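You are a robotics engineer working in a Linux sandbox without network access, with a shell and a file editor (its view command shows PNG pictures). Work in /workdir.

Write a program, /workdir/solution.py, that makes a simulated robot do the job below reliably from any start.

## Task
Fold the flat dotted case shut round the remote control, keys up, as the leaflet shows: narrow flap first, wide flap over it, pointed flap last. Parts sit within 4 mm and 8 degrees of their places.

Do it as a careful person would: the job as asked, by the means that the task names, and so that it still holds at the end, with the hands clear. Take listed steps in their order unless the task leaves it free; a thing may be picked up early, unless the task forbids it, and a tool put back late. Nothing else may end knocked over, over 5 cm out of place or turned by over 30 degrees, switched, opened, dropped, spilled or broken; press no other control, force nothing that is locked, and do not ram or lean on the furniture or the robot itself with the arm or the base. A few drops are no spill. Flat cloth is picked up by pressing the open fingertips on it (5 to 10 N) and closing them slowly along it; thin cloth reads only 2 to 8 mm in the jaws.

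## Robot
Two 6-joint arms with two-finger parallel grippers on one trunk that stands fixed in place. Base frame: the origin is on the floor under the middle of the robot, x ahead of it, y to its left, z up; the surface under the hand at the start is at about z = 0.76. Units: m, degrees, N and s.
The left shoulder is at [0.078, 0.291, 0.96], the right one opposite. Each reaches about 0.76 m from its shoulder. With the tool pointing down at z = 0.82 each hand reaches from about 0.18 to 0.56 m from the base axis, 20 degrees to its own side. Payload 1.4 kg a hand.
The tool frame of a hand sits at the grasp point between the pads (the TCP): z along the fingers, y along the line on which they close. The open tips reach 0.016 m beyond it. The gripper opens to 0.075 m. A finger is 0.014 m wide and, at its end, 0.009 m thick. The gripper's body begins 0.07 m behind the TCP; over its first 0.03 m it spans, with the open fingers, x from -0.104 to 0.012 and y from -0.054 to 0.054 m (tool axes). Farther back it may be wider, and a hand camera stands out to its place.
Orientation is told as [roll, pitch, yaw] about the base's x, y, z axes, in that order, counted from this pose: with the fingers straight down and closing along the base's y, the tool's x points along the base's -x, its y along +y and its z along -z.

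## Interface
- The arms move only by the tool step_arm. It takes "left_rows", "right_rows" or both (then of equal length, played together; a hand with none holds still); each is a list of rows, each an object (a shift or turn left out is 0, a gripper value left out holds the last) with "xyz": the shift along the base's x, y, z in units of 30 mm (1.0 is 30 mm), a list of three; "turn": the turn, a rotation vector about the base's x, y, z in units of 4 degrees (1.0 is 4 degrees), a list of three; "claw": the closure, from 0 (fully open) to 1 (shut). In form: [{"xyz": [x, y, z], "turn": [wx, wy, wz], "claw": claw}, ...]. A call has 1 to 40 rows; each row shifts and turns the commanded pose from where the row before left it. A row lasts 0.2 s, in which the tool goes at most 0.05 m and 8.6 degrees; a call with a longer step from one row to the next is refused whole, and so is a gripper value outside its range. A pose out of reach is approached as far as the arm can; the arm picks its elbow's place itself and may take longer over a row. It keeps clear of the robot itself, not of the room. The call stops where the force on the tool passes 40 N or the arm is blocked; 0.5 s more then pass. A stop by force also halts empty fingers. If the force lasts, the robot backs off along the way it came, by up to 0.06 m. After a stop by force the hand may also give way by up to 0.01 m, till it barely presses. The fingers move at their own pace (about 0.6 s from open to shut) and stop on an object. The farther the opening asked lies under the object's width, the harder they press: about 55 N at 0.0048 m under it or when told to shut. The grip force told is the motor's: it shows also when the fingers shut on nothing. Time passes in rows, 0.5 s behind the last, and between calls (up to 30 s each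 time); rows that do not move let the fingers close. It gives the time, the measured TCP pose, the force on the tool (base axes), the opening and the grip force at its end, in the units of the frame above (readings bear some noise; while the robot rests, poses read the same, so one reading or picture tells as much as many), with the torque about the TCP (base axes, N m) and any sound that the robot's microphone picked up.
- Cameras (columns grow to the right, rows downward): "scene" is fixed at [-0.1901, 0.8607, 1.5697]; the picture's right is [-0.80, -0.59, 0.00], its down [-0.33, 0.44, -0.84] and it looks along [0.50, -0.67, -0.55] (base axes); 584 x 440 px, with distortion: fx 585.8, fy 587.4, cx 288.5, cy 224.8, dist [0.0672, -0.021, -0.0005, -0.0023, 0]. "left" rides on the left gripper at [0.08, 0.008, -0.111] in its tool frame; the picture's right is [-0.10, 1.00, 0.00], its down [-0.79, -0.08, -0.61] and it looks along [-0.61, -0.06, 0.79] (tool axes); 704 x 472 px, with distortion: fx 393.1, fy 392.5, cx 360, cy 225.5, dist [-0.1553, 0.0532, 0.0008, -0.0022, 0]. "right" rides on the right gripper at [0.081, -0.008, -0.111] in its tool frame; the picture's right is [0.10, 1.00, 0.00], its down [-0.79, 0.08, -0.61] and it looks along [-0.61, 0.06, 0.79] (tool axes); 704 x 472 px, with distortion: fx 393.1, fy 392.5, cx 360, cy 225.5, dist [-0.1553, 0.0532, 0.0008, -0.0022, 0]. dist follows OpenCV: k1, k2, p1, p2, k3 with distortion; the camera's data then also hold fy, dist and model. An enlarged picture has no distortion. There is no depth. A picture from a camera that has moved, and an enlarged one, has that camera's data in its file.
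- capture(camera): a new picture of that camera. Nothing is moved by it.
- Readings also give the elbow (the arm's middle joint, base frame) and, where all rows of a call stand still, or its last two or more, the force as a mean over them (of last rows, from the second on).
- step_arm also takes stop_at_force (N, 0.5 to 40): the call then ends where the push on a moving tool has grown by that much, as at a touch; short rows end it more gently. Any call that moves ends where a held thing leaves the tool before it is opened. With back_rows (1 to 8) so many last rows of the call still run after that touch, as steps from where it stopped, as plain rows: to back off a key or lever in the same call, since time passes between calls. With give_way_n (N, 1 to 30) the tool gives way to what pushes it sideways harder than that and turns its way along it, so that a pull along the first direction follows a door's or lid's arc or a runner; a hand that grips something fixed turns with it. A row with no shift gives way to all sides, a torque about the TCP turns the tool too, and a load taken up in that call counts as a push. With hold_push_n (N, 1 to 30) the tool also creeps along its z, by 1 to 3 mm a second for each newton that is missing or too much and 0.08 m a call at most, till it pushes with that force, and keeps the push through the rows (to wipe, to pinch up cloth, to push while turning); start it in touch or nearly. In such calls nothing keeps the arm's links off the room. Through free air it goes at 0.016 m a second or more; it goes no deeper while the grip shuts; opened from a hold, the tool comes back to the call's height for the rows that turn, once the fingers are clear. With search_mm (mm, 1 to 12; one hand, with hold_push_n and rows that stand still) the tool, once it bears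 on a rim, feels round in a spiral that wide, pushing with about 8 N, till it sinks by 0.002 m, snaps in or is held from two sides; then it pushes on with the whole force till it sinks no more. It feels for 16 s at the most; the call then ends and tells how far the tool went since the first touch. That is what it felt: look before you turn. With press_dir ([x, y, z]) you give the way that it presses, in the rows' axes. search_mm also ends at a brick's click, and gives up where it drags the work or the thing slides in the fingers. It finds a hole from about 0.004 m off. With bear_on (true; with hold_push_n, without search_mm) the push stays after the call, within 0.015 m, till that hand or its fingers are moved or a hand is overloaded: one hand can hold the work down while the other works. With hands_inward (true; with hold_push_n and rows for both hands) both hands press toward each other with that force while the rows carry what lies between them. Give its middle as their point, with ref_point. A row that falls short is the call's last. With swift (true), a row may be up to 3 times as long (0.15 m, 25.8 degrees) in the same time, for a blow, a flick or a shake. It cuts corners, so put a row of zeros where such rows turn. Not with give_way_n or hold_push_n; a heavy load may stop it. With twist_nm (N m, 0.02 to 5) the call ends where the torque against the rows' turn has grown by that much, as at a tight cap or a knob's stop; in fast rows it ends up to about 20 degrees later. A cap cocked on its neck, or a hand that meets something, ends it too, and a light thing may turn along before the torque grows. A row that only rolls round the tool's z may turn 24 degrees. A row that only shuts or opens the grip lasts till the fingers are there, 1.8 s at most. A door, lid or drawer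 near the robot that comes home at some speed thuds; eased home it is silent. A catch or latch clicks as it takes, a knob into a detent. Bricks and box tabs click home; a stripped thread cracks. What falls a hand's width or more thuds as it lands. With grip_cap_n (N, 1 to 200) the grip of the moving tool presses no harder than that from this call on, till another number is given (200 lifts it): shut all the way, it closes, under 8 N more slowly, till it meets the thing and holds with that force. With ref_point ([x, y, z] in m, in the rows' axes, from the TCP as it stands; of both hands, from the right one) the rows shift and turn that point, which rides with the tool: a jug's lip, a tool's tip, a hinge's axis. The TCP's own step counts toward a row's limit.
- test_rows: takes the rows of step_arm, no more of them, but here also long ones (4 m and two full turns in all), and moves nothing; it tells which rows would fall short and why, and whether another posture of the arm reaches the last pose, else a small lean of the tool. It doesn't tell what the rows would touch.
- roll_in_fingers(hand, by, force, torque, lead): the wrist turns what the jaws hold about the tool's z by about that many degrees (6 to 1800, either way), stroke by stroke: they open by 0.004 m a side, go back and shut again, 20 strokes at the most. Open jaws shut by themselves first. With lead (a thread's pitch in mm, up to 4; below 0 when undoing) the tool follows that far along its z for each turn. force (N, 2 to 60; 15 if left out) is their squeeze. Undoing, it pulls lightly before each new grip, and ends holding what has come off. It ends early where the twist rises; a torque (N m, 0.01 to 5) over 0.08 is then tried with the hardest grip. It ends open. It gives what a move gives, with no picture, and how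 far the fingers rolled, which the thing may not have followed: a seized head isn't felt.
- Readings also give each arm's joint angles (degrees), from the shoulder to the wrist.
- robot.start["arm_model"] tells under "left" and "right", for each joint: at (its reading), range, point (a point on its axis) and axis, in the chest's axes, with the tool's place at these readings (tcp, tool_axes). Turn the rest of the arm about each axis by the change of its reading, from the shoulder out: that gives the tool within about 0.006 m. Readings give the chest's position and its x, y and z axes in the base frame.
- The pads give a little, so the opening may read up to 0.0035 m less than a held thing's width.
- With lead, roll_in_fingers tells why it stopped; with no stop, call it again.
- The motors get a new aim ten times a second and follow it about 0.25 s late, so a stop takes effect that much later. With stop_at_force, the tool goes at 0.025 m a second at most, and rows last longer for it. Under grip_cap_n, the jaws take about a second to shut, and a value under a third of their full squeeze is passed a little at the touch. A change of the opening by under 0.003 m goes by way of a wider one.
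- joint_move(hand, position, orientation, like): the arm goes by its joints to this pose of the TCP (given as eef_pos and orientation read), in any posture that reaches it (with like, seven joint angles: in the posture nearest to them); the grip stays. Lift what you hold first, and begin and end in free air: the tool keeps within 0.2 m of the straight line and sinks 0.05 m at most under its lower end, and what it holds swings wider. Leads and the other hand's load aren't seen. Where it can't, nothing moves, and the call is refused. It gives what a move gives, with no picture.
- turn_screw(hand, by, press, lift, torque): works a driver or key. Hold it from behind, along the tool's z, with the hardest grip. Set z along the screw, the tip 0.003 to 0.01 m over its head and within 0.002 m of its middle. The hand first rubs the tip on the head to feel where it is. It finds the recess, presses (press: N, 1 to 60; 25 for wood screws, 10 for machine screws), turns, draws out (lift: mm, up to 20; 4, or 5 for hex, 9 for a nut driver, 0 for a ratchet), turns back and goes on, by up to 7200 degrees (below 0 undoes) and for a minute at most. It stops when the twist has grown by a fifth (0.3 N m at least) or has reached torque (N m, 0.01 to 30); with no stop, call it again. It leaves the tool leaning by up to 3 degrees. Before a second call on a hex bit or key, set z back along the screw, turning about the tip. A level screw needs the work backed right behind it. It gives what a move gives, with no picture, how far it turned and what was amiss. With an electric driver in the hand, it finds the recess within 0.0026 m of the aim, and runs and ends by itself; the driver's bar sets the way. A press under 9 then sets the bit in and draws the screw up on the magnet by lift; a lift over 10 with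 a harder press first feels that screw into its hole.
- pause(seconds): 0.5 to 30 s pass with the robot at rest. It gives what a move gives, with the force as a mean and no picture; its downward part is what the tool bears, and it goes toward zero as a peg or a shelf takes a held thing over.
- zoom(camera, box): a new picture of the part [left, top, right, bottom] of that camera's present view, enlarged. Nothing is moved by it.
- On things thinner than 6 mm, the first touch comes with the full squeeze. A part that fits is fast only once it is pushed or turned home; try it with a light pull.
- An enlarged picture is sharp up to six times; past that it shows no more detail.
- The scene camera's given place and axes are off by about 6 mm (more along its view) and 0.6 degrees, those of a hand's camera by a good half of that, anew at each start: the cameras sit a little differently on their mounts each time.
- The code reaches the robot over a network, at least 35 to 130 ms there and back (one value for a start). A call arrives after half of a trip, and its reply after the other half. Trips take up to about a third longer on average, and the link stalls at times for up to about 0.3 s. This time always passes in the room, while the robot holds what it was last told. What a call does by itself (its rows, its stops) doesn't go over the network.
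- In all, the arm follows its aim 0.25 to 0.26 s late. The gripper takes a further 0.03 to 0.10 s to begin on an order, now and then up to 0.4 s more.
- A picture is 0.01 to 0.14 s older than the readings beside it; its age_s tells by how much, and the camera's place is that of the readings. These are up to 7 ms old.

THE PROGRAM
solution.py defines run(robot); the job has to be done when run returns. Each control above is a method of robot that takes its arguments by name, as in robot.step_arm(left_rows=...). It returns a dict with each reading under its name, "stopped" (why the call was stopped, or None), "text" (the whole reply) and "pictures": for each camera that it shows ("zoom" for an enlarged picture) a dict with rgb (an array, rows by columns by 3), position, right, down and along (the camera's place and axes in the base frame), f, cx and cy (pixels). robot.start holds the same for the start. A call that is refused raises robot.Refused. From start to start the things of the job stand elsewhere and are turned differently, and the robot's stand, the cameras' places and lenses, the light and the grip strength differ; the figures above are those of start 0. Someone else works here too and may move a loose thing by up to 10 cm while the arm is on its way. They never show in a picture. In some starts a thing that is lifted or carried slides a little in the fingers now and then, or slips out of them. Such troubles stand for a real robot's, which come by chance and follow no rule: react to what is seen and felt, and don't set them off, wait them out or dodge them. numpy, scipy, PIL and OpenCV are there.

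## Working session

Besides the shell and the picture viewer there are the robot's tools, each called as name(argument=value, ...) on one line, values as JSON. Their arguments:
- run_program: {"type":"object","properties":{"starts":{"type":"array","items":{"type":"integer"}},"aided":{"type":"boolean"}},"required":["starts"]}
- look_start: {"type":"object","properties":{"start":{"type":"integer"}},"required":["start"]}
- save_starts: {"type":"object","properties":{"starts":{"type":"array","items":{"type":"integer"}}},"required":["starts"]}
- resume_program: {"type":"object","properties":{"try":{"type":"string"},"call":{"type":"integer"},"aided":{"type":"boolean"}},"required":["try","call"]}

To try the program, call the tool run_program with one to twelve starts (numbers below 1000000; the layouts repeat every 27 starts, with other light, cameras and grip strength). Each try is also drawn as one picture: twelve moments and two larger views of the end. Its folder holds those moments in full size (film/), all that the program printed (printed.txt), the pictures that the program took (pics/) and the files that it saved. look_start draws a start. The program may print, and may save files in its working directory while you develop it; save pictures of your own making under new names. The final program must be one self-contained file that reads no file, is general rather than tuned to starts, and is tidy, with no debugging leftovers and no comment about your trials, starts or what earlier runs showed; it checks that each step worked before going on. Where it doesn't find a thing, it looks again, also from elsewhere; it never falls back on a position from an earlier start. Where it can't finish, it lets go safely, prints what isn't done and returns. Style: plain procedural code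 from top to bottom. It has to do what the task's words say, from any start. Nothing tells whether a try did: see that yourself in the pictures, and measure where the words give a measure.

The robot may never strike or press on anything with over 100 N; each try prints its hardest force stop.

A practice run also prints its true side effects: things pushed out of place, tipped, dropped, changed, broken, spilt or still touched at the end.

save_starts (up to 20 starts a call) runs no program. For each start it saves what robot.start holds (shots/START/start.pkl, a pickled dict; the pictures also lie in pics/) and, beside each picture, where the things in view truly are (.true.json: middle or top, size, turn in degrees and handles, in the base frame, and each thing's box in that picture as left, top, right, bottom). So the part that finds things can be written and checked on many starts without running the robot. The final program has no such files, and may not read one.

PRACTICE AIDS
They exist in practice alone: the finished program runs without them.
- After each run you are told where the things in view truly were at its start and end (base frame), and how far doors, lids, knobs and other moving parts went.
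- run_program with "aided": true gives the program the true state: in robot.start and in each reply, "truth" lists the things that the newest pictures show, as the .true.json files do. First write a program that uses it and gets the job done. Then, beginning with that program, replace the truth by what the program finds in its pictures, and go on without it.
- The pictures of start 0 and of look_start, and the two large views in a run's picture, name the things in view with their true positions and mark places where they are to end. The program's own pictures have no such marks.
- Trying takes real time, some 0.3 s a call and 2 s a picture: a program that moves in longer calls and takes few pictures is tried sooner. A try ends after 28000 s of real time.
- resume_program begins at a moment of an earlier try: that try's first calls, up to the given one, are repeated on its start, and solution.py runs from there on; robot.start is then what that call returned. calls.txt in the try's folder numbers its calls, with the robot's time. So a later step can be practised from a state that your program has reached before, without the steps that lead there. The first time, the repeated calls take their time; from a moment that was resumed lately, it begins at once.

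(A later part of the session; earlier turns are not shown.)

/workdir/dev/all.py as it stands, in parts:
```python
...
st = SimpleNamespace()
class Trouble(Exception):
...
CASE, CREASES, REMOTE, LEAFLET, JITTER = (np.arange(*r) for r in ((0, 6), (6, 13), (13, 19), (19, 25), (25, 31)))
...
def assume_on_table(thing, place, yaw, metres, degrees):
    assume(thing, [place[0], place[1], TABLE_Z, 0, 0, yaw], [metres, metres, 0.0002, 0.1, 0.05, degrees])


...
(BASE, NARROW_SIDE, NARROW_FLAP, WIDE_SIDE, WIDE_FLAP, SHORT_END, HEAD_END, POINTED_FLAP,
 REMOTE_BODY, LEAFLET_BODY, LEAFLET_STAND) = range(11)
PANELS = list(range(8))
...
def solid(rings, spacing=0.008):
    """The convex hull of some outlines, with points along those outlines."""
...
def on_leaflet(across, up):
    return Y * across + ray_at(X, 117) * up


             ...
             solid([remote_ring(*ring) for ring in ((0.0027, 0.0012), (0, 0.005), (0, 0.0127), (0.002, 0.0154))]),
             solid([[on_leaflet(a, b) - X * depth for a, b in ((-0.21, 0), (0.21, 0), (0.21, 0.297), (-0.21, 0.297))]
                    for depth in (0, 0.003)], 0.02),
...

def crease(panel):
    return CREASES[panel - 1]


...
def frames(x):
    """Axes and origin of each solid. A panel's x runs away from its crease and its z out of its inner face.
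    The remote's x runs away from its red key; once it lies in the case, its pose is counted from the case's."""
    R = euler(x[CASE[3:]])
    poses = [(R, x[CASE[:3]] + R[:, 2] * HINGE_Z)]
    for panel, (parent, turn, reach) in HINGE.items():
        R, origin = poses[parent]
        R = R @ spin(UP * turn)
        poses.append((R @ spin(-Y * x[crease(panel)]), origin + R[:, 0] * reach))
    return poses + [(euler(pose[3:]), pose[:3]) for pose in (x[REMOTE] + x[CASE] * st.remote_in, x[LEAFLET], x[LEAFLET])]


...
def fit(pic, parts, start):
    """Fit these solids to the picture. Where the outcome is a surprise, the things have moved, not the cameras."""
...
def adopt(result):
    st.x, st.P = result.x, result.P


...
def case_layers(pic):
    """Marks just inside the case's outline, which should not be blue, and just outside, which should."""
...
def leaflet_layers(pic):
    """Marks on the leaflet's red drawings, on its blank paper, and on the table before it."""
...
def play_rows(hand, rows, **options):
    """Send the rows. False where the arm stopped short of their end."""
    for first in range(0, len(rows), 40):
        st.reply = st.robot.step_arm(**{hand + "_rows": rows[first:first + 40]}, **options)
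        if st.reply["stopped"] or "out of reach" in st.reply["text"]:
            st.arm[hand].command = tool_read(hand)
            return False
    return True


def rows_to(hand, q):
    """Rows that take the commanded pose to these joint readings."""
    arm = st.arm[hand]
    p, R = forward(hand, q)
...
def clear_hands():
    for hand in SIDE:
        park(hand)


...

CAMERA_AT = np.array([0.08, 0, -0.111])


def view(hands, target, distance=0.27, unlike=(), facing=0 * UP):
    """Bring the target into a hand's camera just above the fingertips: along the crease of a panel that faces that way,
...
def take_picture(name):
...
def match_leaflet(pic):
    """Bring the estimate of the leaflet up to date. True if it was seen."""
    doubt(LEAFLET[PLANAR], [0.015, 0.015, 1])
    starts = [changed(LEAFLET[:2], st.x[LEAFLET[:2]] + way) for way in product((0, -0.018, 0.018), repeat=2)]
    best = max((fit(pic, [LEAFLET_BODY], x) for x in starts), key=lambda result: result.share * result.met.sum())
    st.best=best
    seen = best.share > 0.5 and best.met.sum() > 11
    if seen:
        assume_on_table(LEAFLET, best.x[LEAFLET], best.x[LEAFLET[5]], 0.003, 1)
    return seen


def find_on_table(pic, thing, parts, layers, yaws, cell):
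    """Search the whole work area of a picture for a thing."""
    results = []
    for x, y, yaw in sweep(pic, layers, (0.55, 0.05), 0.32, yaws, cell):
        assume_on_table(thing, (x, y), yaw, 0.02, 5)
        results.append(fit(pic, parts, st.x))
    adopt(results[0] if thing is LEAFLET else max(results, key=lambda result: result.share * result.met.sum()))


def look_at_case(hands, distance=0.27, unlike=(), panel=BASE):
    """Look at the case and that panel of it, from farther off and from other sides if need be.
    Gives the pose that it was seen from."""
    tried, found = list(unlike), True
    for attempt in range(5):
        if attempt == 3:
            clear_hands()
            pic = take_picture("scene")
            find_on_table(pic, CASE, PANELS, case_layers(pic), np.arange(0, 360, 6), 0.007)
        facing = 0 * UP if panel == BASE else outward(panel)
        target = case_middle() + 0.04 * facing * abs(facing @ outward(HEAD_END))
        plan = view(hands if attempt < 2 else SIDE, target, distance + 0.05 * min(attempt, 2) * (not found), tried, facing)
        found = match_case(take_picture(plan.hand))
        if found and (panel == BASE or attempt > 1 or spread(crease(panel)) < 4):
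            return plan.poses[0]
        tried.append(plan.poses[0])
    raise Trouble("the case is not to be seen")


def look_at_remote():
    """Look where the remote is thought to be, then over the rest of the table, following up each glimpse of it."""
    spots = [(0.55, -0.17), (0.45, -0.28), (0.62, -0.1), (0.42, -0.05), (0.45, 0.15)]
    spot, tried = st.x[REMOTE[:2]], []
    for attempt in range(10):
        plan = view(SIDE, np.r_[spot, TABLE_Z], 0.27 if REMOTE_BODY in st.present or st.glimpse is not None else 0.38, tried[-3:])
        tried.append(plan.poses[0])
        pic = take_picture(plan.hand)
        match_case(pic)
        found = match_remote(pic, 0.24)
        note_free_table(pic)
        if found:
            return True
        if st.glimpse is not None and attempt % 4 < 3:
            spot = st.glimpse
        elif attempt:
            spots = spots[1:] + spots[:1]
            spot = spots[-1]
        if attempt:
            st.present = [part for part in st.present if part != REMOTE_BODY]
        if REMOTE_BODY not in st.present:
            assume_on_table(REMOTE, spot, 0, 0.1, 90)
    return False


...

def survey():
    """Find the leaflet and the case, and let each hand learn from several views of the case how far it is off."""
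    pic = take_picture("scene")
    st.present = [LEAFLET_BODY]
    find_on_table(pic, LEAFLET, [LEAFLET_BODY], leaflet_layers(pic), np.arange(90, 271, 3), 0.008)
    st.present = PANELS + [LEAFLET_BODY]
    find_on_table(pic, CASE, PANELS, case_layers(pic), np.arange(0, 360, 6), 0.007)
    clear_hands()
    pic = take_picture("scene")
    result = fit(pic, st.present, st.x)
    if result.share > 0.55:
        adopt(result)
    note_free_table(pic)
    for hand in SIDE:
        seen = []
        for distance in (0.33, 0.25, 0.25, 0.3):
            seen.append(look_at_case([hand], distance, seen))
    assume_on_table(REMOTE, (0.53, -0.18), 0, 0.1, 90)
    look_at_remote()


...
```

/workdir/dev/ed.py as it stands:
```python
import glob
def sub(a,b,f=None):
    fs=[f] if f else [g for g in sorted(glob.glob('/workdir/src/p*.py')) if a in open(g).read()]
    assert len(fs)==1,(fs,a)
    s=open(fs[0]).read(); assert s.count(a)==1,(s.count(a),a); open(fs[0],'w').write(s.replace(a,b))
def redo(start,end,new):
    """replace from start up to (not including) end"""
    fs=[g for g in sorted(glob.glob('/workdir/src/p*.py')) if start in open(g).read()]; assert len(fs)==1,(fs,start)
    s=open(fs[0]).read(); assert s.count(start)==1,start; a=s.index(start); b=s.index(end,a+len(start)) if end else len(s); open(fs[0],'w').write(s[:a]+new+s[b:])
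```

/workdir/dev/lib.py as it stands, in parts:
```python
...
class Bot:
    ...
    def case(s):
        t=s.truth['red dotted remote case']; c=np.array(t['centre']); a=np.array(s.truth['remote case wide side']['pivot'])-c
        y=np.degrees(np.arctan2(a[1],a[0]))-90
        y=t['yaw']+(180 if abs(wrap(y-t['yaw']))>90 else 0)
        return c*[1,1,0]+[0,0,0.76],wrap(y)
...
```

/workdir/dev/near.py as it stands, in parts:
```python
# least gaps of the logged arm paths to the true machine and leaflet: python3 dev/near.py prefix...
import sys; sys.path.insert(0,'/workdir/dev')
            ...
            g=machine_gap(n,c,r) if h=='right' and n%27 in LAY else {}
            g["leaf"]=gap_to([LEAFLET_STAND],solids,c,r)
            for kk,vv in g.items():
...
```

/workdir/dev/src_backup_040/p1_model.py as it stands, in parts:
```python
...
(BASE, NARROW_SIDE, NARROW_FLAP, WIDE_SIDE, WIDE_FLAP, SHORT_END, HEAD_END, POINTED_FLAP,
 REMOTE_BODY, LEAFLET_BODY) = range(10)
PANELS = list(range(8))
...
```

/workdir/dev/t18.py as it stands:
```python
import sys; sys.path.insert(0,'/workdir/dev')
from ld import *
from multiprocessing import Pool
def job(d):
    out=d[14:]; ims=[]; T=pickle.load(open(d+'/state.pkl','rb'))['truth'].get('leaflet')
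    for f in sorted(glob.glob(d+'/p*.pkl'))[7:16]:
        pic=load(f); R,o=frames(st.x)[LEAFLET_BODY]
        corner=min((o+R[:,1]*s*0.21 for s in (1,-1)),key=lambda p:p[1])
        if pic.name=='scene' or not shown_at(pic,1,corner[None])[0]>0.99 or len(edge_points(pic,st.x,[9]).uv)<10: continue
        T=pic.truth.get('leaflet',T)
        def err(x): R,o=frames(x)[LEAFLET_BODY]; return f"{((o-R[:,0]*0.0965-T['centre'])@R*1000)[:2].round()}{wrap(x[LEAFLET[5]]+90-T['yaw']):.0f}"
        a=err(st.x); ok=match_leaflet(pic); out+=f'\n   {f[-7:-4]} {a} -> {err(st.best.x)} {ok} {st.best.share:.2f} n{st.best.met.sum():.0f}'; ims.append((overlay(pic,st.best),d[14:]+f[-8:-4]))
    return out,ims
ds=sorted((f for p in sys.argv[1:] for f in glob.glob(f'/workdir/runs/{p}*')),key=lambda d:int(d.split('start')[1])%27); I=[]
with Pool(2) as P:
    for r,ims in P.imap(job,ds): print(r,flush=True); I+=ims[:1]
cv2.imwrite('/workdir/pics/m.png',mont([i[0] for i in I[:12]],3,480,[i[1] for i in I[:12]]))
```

View /workdir/pics/m.png

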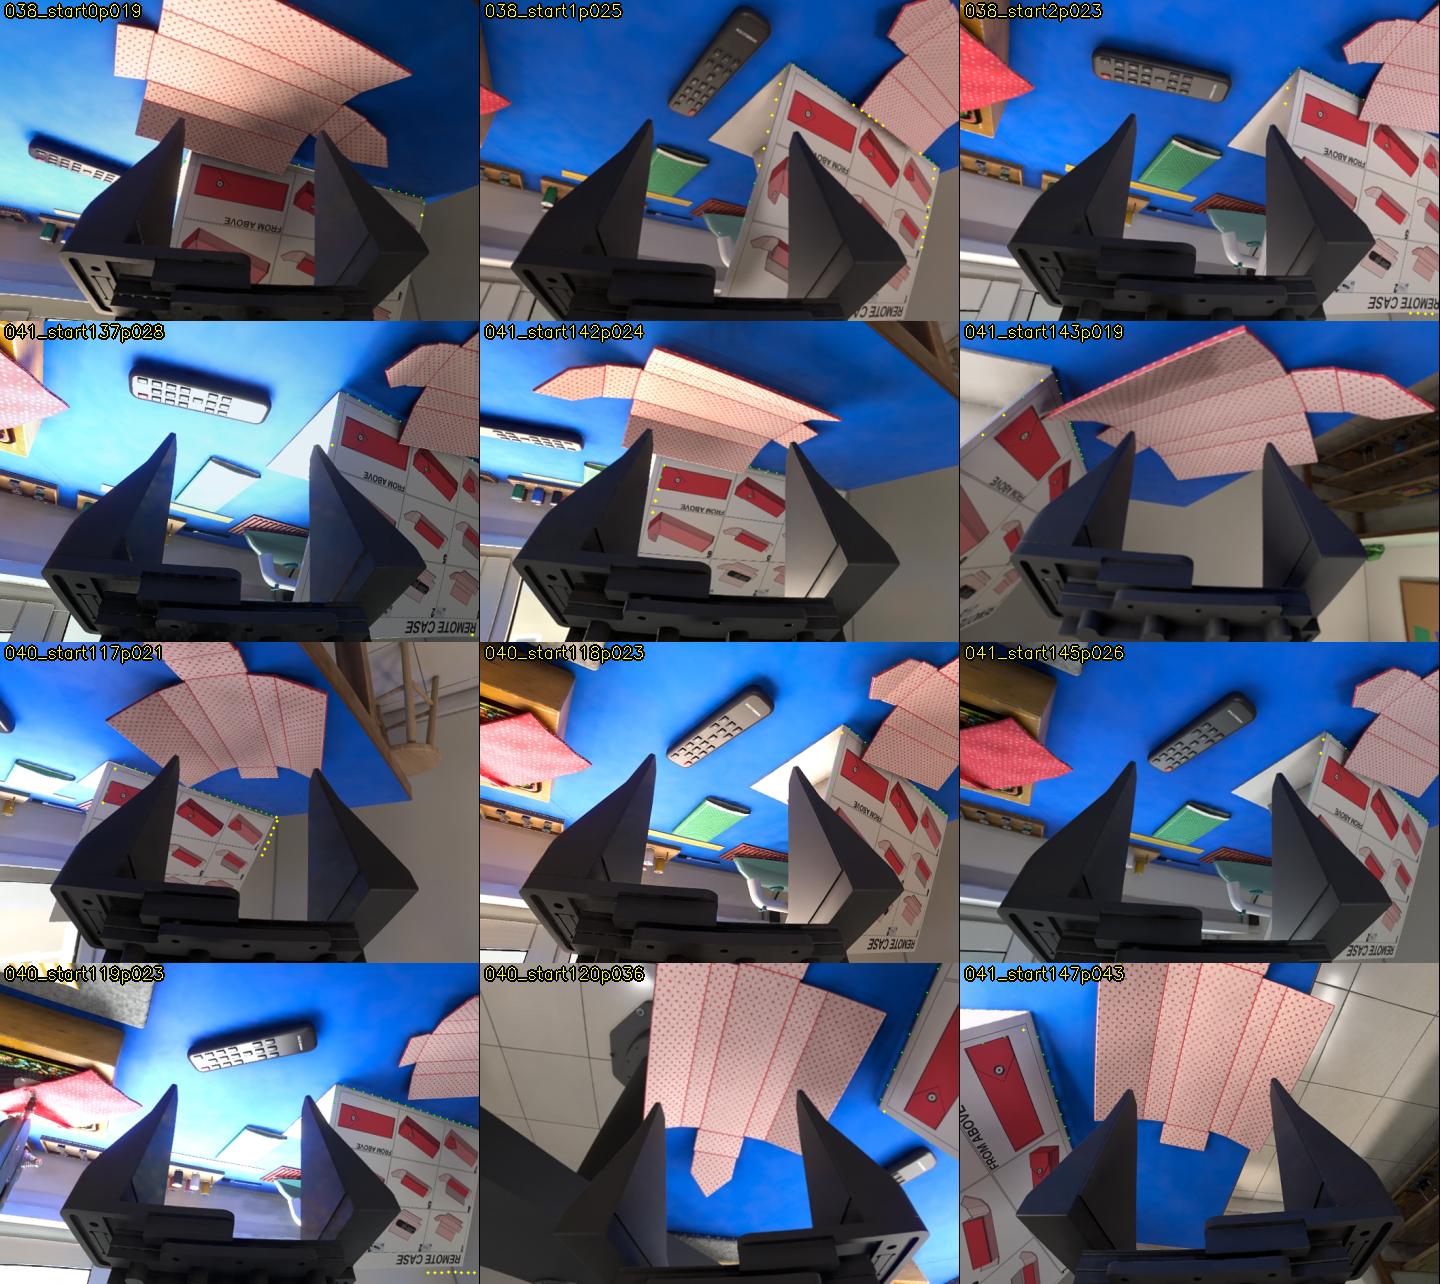

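```bash
cd /workdir; python3 - <<'E'
import sys; sys.path.insert(0,'dev')
from ed import *
import glob
redo('''             solid([[on_leaflet(a, b) - X''','''

def crease(''','''             solid([[Y * -0.21, Y * 0.21, Y * 0.21 + far, Y * -0.21 + far] for far in (on_leaflet(0, 0.297), X * -0.193)], 0.02)])
''')
sub(", LEAFLET_BODY, LEAFLET_STAND) = range(11)",", LEAFLET_BODY) = range(10)")
sub("x[LEAFLET], x[LEAFLET])]","x[LEAFLET])]")
for f in glob.glob('src/p*.py')+['dev/near.py']:
    s=open(f).read(); open(f,'w').write(s.replace('LEAFLET_STAND','LEAFLET_BODY'))
E
python3 dev/t18.py 038 040 041 | grep -v 'n[0-9]$'
```

```text
038_start0
   019 [-16.  -4.]1 -> [-12.  -7.]1 True 0.93 n13
   021 [-17.  -4.]1 -> [-13.  -2.]0 True 0.96 n24
038_start1
   025 [-2.  6.]1 -> [-0.  9.]-0 True 0.80 n33
   028 [-3.  5.]1 -> [-35.   7.]0 True 0.78 n14
   039 [-2.  4.]1 -> [-2.  2.]-0 True 1.00 n38
   057 [-4.  6.]1 -> [0. 3.]-0 True 1.00 n46
038_start2
   023 [-3.  8.]-1 -> [-5. 15.]-1 True 0.85 n22
   039 [-4.  7.]-0 -> [-3.  8.]-0 True 0.90 n19
   044 [-4.  7.]-0 -> [-1.  9.]-1 False 0.92 n11
041_start137
   028 [-24. -18.]0 -> [-9. 11.]-1 True 0.92 n23
   045 [-26. -21.]0 -> [-3. -8.]0 False 0.67 n10
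041_start142
   026 [  3. -10.]1 -> [ 5. -4.]1 True 0.83 n50
   039 [  3. -10.]1 -> [ 7. -4.]1 True 1.00 n17
   041 [  3. -10.]1 -> [3. 1.]1 True 1.00 n20
041_start143
   019 [-4. -3.]-0 -> [-11.   9.]-1 True 1.00 n23
   021 [-4. -3.]-0 -> [-7.  7.]-1 True 0.72 n29
   025 [-3. -3.]-0 -> [-11.  21.]-1 True 0.65 n39
040_start117
   021 [7. 3.]1 -> [10.  1.]1 True 0.85 n35
   023 [8. 3.]1 -> [14.  5.]1 True 0.89 n42
   034 [ 8. 11.]1 -> [1. 5.]0 True 1.00 n22
   039 [ 8. 13.]1 -> [ 5. 11.]0 True 0.95 n38
040_start118
   023 [-15.   7.]-1 -> [-7.  9.]-1 True 1.00 n36
   040 [-13.   7.]-0 -> [-3.  9.]-0 False 1.00 n11
041_start145
   026 [-8.  5.]1 -> [-8.  8.]-1 True 1.00 n36
040_start119
   023 [-1. -4.]0 -> [ 5. 10.]0 True 0.85 n44
   025 [ 2. -1.]0 -> [2. 6.]-0 True 1.00 n23
   037 [ 2. -0.]0 -> [ 2. -0.]-0 True 0.97 n39
   039 [ 2. -0.]0 -> [3. 5.]-0 True 1.00 n19
040_start120
   021 [-7. -4.]1 -> [-8. -3.]1 True 1.00 n18
   023 [-5. -5.]1 -> [-1.  5.]0 True 1.00 n12
   036 [-3. -7.]1 -> [-1. -4.]0 True 0.95 n20
   041 [-2. -7.]1 -> [ 0. -0.]0 True 1.00 n26
041_start147
   025 [ 2. 11.]0 -> [-8. 11.]0 False 1.00 n11
   043 [ 2. 11.]0 -> [-7. -4.]-0 True 1.00 n22
   051 [ 2. 11.]0 -> [-7.  3.]-0 True 1.00 n29
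040_start121
   017 [ 10. -11.]1 -> [17.  6.]-0 True 0.96 n22
   019 [ 11. -10.]1 -> [15.  7.]-0 True 0.62 n20
   023 [ 11. -10.]1 -> [ 5. 14.]0 True 0.74 n14
   039 [22.  9.]-1 -> [-9. 11.]-1 True 1.00 n18
040_start122
   021 [-6.  4.]1 -> [-17.  -5.]0 True 0.78 n25
   023 [-5.  4.]1 -> [-9.  5.]1 False 1.00 n10
   039 [-5.  3.]1 -> [-23.  14.]0 False 0.73 n11
   044 [-5.  3.]1 -> [-16.  17.]-1 True 0.96 n25
041_start157
   022 [ 5. -9.]1 -> [-9.  4.]0 True 1.00 n13
   024 [ 3. -3.]0 -> [ 2. -3.]0 True 1.00 n42
   031 [ 3. -2.]0 -> [ 6. 12.]0 False 1.00 n10
   033 [ 3. -2.]0 -> [ 3. 16.]0 True 1.00 n12
   047 [ 3. -2.]0 -> [1. 9.]-0 True 0.94 n15
038_start24
   017 [ 0. -2.]2 -> [-3. -7.]1 True 1.00 n24
   029 [-1. -5.]3 -> [-16.  -7.]2 True 0.71 n12
   041 [-1. -6.]3 -> [ 9. -7.]2 True 1.00 n41
038_start25
   017 [-18.  -7.]1 -> [ 5. -1.]0 True 1.00 n33
   023 [-19.  -9.]1 -> [9. 0.]1 True 0.88 n28
   025 [-18.  -8.]1 -> [9. 0.]0 True 1.00 n41
   027 [-18.  -7.]1 -> [10.  3.]1 True 1.00 n12
   031 [-18.  -7.]1 -> [10. -3.]0 False 1.00 n11
   040 [-18.  -7.]1 -> [ 5. -1.]-0 True 1.00 n36
038_start26
   017 [-4. -3.]1 -> [-13.  -3.]1 True 0.84 n21
   023 [ -8. -13.]1 -> [-6. -7.]1 True 1.00 n15
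   027 [ -7. -12.]1 -> [ -1. -10.]1 True 1.00 n13
   034 [ -8. -11.]1 -> [ -3. -14.]1 True 1.00 n16
```

View /workdir/pics/m.png

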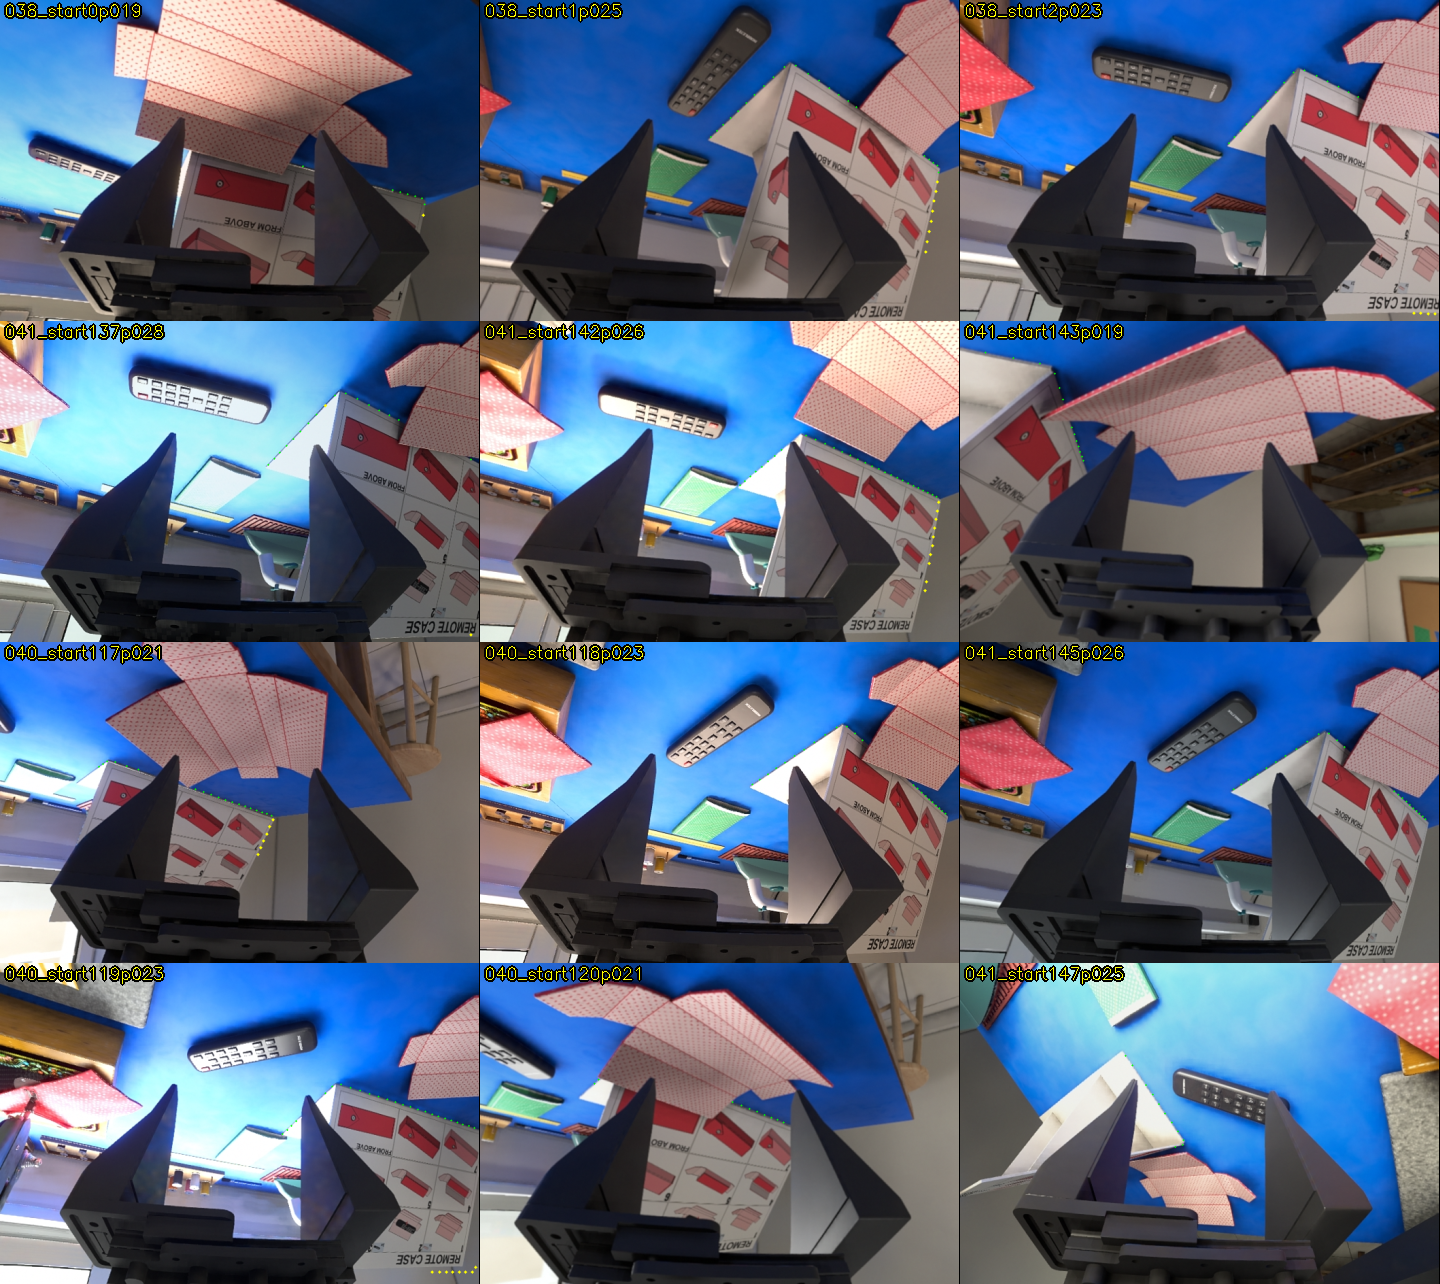

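```bash
cd /workdir; python3 - <<'E'
import sys; sys.path.insert(0,'dev')
from ed import *
sub('''    st.best=best
    seen = best.share > 0.5 and best.met.sum() > 11
''','''    seen = best.share > 0.7 and best.met.sum() > 21
''')
sub('''def look_at_remote():''','''def look_at_leaflet():
    """Look from close by at the leaflet's right corner, which the hands have to pass."""
    R, foot = frames(st.x)[LEAFLET_BODY]
    corner, tried = foot - R[:, 1] * np.sign(R[1, 1]) * 0.19, []
    for distance in (0.34, 0.38, 0.42):
        plan = view(SIDE, corner, distance, tried)
        if match_leaflet(take_picture(plan.hand)):
            return
        tried.append(plan.poses[0])


def look_at_remote():''')
sub('''    assume_on_table(REMOTE, (0.53, -0.18), 0, 0.1, 90)
''','''    look_at_leaflet()
    assume_on_table(REMOTE, SEARCH_SPOTS[0], 0, 0.1, 90)
''')
sub('''    spots = [(0.55, -0.17), (0.45, -0.28), (0.62, -0.1), (0.42, -0.05), (0.45, 0.15)]
    spot, tried = st.x[REMOTE[:2]], []''','''    spot, spots, tried = st.x[REMOTE[:2]], SEARCH_SPOTS, []''')
sub('''CAMERA_AT = np.array([0.08, 0, -0.111])
''','''CAMERA_AT = np.array([0.08, 0, -0.111])
SEARCH_SPOTS = [(0.53, -0.18), (0.45, -0.28), (0.62, -0.1), (0.42, -0.05), (0.45, 0.15)]
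''')
E
python3 dev/t17.py 038 039 040 041 | cut -c1-100
```

```text
038_start0 | leaf 0.56 n44 err [  7. -15.] case 0.81 n154 err 23 | refit 0.57 | leaf 0.42 n35 err [1
038_start1 | leaf 0.56 n44 err [  1. -14.] case 0.76 n174 err 11 | refit 0.87 | leaf 0.38 n30 err [ 
038_start2 | leaf 0.50 n44 err [-6.  1.] case 0.71 n140 err 3 | refit 0.72 | leaf 0.52 n46 err [-3. 
041_start137 | leaf 0.49 n38 err [-31. -27.] case 0.58 n135 err 37 | refit 0.58 | leaf 0.45 n35 err 
039_start111 | leaf 0.43 n38 err [ 6. -3.] case 0.90 n185 err 16 | refit 0.76 | leaf 0.44 n39 err [ 
039_start112 | leaf 0.65 n46 err [10. -4.] case 0.81 n187 err 13 | refit 0.37 | leaf 0.59 n42 err [1
039_start113 | leaf 0.68 n52 err [-18.   3.] case 0.93 n199 err 19 | refit 0.39 | leaf 0.70 n53 err 
039_start114 | leaf 0.79 n60 err [-10.   1.] case 0.80 n189 err 13 | refit 0.76 | leaf 0.65 n49 err 
039_start115 | leaf 0.62 n58 err [2. 3.] case 0.98 n274 err 4 | refit 0.82 | leaf 0.59 n55 err [6. 4
041_start142 | leaf 0.69 n51 err [ 2. -3.] case 0.92 n244 err 14 | refit 0.86 | leaf 0.67 n48 err [ 
039_start116 | leaf 0.66 n47 err [-3.  3.] case 0.85 n199 err 5 | refit 0.79 | leaf 0.59 n42 err [-1
041_start143 | leaf 0.74 n51 err [  0. -13.] case 0.79 n178 err 8 | refit 0.76 | leaf 0.69 n50 err [
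040_start117 | leaf 0.59 n52 err [24.  6.] case 0.66 n150 err 18 | refit 0.61 | leaf 0.53 n47 err [2
040_start118 | leaf 0.57 n46 err [-0. -2.] case 0.75 n188 err 4 | refit 0.70 | leaf 0.55 n44 err [ 5
041_start145 | leaf 0.54 n50 err [-10. -17.] case 0.97 n237 err 13 | refit 0.81 | leaf 0.55 n51 err 
040_start119 | leaf 0.68 n52 err [-11.  -1.] case 0.88 n194 err 12 | refit 0.70 | leaf 0.34 n26 err 
040_start120 | leaf 0.50 n39 err [-2. -3.] case 0.90 n193 err 11 | refit 0.81 | leaf 0.49 n38 err [-
041_start147 | leaf 0.56 n39 err [ 2. -2.] case 0.78 n168 err 9 | refit 0.83 | leaf 0.59 n41 err [0.
040_start121 | leaf 0.80 n61 err [30.  3.] case 0.83 n200 err 21 | refit 0.75 | leaf 0.57 n44 err [2
040_start122 | leaf 0.41 n31 err [-6.  4.] case 0.86 n157 err 20 | refit 0.72 | leaf 0.33 n25 err [-
041_start157 | leaf 0.72 n53 err [ -8. -16.] case 0.89 n212 err 17 | refit 0.85 | leaf 0.68 n50 err 
038_start24 | leaf 0.69 n56 err [ 5. -4.] case 0.83 n195 err 3 | refit 0.81 | leaf 0.51 n41 err [3. 
038_start25 | leaf 0.79 n66 err [-19.  -8.] case 0.94 n257 err 29 | refit 0.92 | leaf 0.79 n66 err [
038_start26 | leaf 0.62 n53 err [ 5. -5.] case 0.88 n164 err 15 | refit 0.73 | leaf 0.53 n44 err [ 9
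```

```bash
cd /workdir; python3 - <<'E'
import sys; sys.path.insert(0,'dev')
from ed import *
redo('def survey():','''    result = fit(pic, st.present''','''def search_scene():
    """Search the scene camera's picture for the leaflet and the case. True if the leaflet shows."""
    pic = take_picture("scene")
    st.present = [LEAFLET_BODY]
    share = find_on_table(pic, LEAFLET, [LEAFLET_BODY], leaflet_layers(pic), np.arange(90, 271, 3), 0.008)
    st.present = PANELS + [LEAFLET_BODY]
    find_case(pic)
    return share > 0.3


def survey():
    """Find the things, and let each hand learn from several views of the case how far it is off."""
    leaflet_seen = search_scene()
    clear_hands()
    leaflet_seen = leaflet_seen or search_scene()
    pic = take_picture("scene")
''')
sub('''    look_at_leaflet()
''','''    if not (look_at_leaflet() or leaflet_seen):
        raise Trouble("the leaflet is not to be seen")
''')
sub('''which the hands have to pass."""''','''which the hands have to pass. True if it was seen."""''')
sub('''            return
        tried.append(plan.poses[0])


def look_at_remote''','''            return True
        tried.append(plan.poses[0])
    return False


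def look_at_remote''')
sub('''    """Search the whole work area of a picture for a thing."""''','''    """Search the whole work area of a picture for a thing. Gives the share of its edges that were found."""''')
sub('''    adopt(results[0] if thing is LEAFLET else max(results, key=lambda result: result.share * result.met.sum()))
''','''    best = results[0] if thing is LEAFLET else max(results, key=lambda result: result.share * result.met.sum())
    adopt(best)
    return best.share


def find_case(pic):
    find_on_table(pic, CASE, PANELS, case_layers(pic), np.arange(0, 360, 6), 0.007)
''')
sub('''            pic = take_picture("scene")
            find_on_table(pic, CASE, PANELS, case_layers(pic), np.arange(0, 360, 6), 0.007)
''','''            find_case(take_picture("scene"))
''')
E
cat src/p*.py > /tmp/all.py; awk 'length>120{print FILENAME":"FNR": "$0}' src/p*.py | cut -c5-; python3 - <<'E'
import ast,re,collections
s=open('/tmp/all.py').read(); t=ast.parse(s)
loads=collections.Counter(n.id for n in ast.walk(t) if isinstance(n,ast.Name) and isinstance(n.ctx,ast.Load))
for n in t.body:
    names=[n.name] if isinstance(n,(ast.FunctionDef,ast.ClassDef)) else [m.id for m in ast.walk(n) if isinstance(m,ast.Name) and isinstance(m.ctx,ast.Store)] if isinstance(n,ast.Assign) else []
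    for k in names:
        if not loads[k]: print('unused',k)
for f in ast.walk(t):
    if isinstance(f,ast.FunctionDef):
        L={n.id for n in ast.walk(f) if isinstance(n,ast.Name) and isinstance(n.ctx,ast.Load)}
        for k in {n.id for n in ast.walk(f) if isinstance(n,ast.Name) and isinstance(n.ctx,ast.Store)}|{a.arg for a in f.args.args}:
            if k not in L and k!='_': print(f.name,'unused local',k)
E
```

```text
p1_model.py:110:     return sum(9.81 * mass * (np.arange(6) < carried) * ((at - points)[:, 0] * axes[:, 1] - (at - points)[:, 1] * axes[:, 0])
p1_model.py:191:     return [np.array([a * (0.0876 - corner), b * (0.0226 - corner), z]) + spin(UP * (90 * k + t))[:, 0] * (corner - inset)
p1_model.py:203:              solid([[Y * -0.21, Y * 0.21, Y * 0.21 + far, Y * -0.21 + far] for far in (on_leaflet(0, 0.297), X * -0.193)], 0.02)])
p2_vision.py:36:     return np.c_[a * gain + 2 * p1 * a * b + p2 * (r + 2 * a * a), b * gain + p1 * (r + 2 * b * b) + 2 * p2 * a * b] * pic.f + pic.c
p2_vision.py:113:     step = ((SHADE[near_other] - SHADE[near]) * weights).sum(1) > 0.5 * ((SHADE[far_other] - SHADE[far]) * weights).sum(1)
p2_vision.py:176:     return SimpleNamespace(x=x, P=P, share=met.mean(), edges=edges, hits=met, seen=np.bincount(edges.owner, minlength=10),
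p2_vision.py:301:     used = (norm(np.cross(rays, case_middle() - eye), axis=1) < 0.25) & (rays[:, 2] < -0.1) & (shown_at(pic, 1, eye + rays) > 0.99)
p2_vision.py:305:     blue, light, redness = (shown_at(pic, image, eye + rays) for image in (pic.blue, pic.light, cv2.blur(pic.redness, (5, 5))))
p2_vision.py:352: MAP = np.dstack(np.meshgrid(np.arange(0.1, 0.9, CELL), np.arange(-0.6, 0.6, CELL), [TABLE_Z], indexing="ij")).reshape(80, -1, 3)
p2_vision.py:362:     return (cast(UP * 9, MAP.reshape(-1, 3) - UP * 9, frames(st.x), parts)[2] >= 0).reshape(MAP.shape[:2]).astype(np.uint8)
p3_motion.py:7:     st.bare, st.free, st.taken = np.zeros(MAP.shape[:2], bool), np.zeros(MAP.shape[:2], np.float32), depth_in(SEWING_SIDE)
p4_plan.py:4:                        (0.088, 0, -0.121, 0.03), (0.05, 0, -0.105, 0.015), (-0.044, 0, -0.13, 0.04), (-0.044, 0, -0.166, 0.045)])
p4_plan.py:5: FINGER_BALLS = np.array([(x, y, z, 0.001) for z, thick in zip(np.linspace(0.015, -0.069, 8), (6, 7, 8, 10, 14, 19, 24, 28))
p4_plan.py:32:     gaps = [((centres - poses[part][1]) @ poses[part][0] @ SOLIDS[part].planes[:, :3].T + SOLIDS[part].planes[:, 3]).max(1)
p4_plan.py:112:                         for a, b in zip([start] + route, route) for q in np.linspace(a, b, 3 + int(abs(b - a).max() / 5))))
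p4_plan.py:203:     """Bring the estimate of the case up to date. True if it was seen, False if it is not there, None if out of sight."""
p4_plan.py:259:         return (result.share > 0.6 - 0.15 * key and result.met.sum() > 10) * result.share ** 2 * result.met.sum() * (1 + key)
p4_plan.py:263:             for x, y, yaw in sweep(pic, remote_layers(ground), known[0][REMOTE], radius, np.arange(0, 180, 4), 0.005, 3):
p4_plan.py:316:         plan = view(hands if attempt < 2 else SIDE, target, distance + 0.05 * min(attempt, 2) * (not found), tried, facing)
p4_plan.py:340:         plan = view(SIDE, np.r_[spot, TABLE_Z], 0.27 if REMOTE_BODY in st.present or st.glimpse is not None else 0.38, tried[-3:])
p4_plan.py:373:         if sure and norm(p - plan.poses[0][0]) < 0.012 + 0.002 * attempt and norm(spin_between(R, plan.poses[0][1])) < 5 + attempt:
p5_steps.py:40:     along, after = np.cross(UP, out), changed(crease(panel), min(angle(panel) + end - start, 88 if HINGE[panel][0] == BASE else 100))
p5_steps.py:53:             p = rim - ray_at(out, max(stage, 90 - lean)) * (under + back) - front + along * ((front - tips.mean(0)) @ along)
p5_steps.py:104:     held = lambda a, lean, back=0.0: hinge + ray_at(out, a) * LENGTH[side] + ray_at(out, lean) * (LENGTH[flap] - 0.018 + back)
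p5_steps.py:110:         stages += [(held(a, lean) + UP * np.interp(a, (40, 70), (0.002, 0)), lean) for start, end in zip(corners, corners[1:])
p5_steps.py:115:             yield Plan(hand, [above(poses[0], top), *poses, above(poses[-1], top)], 0.018, abs(pitch) / 60 + rank / 4, after=after)
p5_steps.py:139:             yield Plan(hand, [above(pose, top), lifted(pose, 0.03), pose], MAX_OPENING, abs(pitch) / 60 + 6 * abs(along))
p5_steps.py:175:         for corners in [[start, last]] + [[start, [x, y, start[2]], [x, y, last[2]], last] for x, y, *_ in (start, end, *stops)]:
p5_steps.py:176:             steps = [np.linspace(a, b, int(norm(np.subtract(b, a) / [0.03, 0.03, 15]) + 1.9))[1:] for a, b in zip(corners, corners[1:])]
p5_steps.py:185:     """A function that tells how much room the case has at some places: to other things and the table's edge, and to the remote."""
p5_steps.py:223:                        + (done < len(way)) * (0.5 + 3 * length_of(way[done - 1:])), after=changed(CASE[PLANAR], way[done - 1]))
p5_steps.py:230:         return (length_of(way) + 40 * max(0, min(things[0], 0.015) - things.min()) + 10 * max(0, min(remote[0], 0.01) - remote.min()))
p5_steps.py:277:                     poses = [lifted(moved(grip.poses[1], start, place), rise) for place in way] + [lifted(last, rise - REMOTE_LIFT)]
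p5_steps.py:278:                     yield Plan(grip.hand, grip.poses + poses, REMOTE_JAWS, grip.cost + turned / 120 + length_of(way) / 2,
p5_steps.py:295:     for hand, u, aside, lean, turn in product(SIDE, (0.058, -0.074), (0, 30, -30), (0, 15, 30, 40, 50), (0, 45, -45, 90, -90)):
p5_steps.py:302:         yield Plan(hand, [(start + step, R) for step in steps], 0.0, lean / 150 + abs(aside) / 100 + 3 * norm(spot - goal),
p5_steps.py:393:     """A free place where the case lies lengthwise for one arm and crosswise for the other, and that it can be pulled to."""
p5_steps.py:395:     for x, y, hand, turn in product((0.37, 0.395, 0.42), np.arange(-0.18, 0.19, 0.02), SIDE, (-12, 0, 12, 168, 180, 192)):
p6_main.py:58:         off = np.r_[(st.x[REMOTE] - st.x[CASE])[:3] @ euler(st.x[CASE[3:]]) - UP * FLOOR, wrap(st.x[REMOTE[5]] - st.x[CASE[5]])]
p6_main.py:161:         off = np.array([angle(panel) - 90 for panel in (NARROW_SIDE, WIDE_SIDE, WIDE_FLAP, SHORT_END, HEAD_END, POINTED_FLAP)])
unused euler_of
unused run
place_case unused local attempt
```

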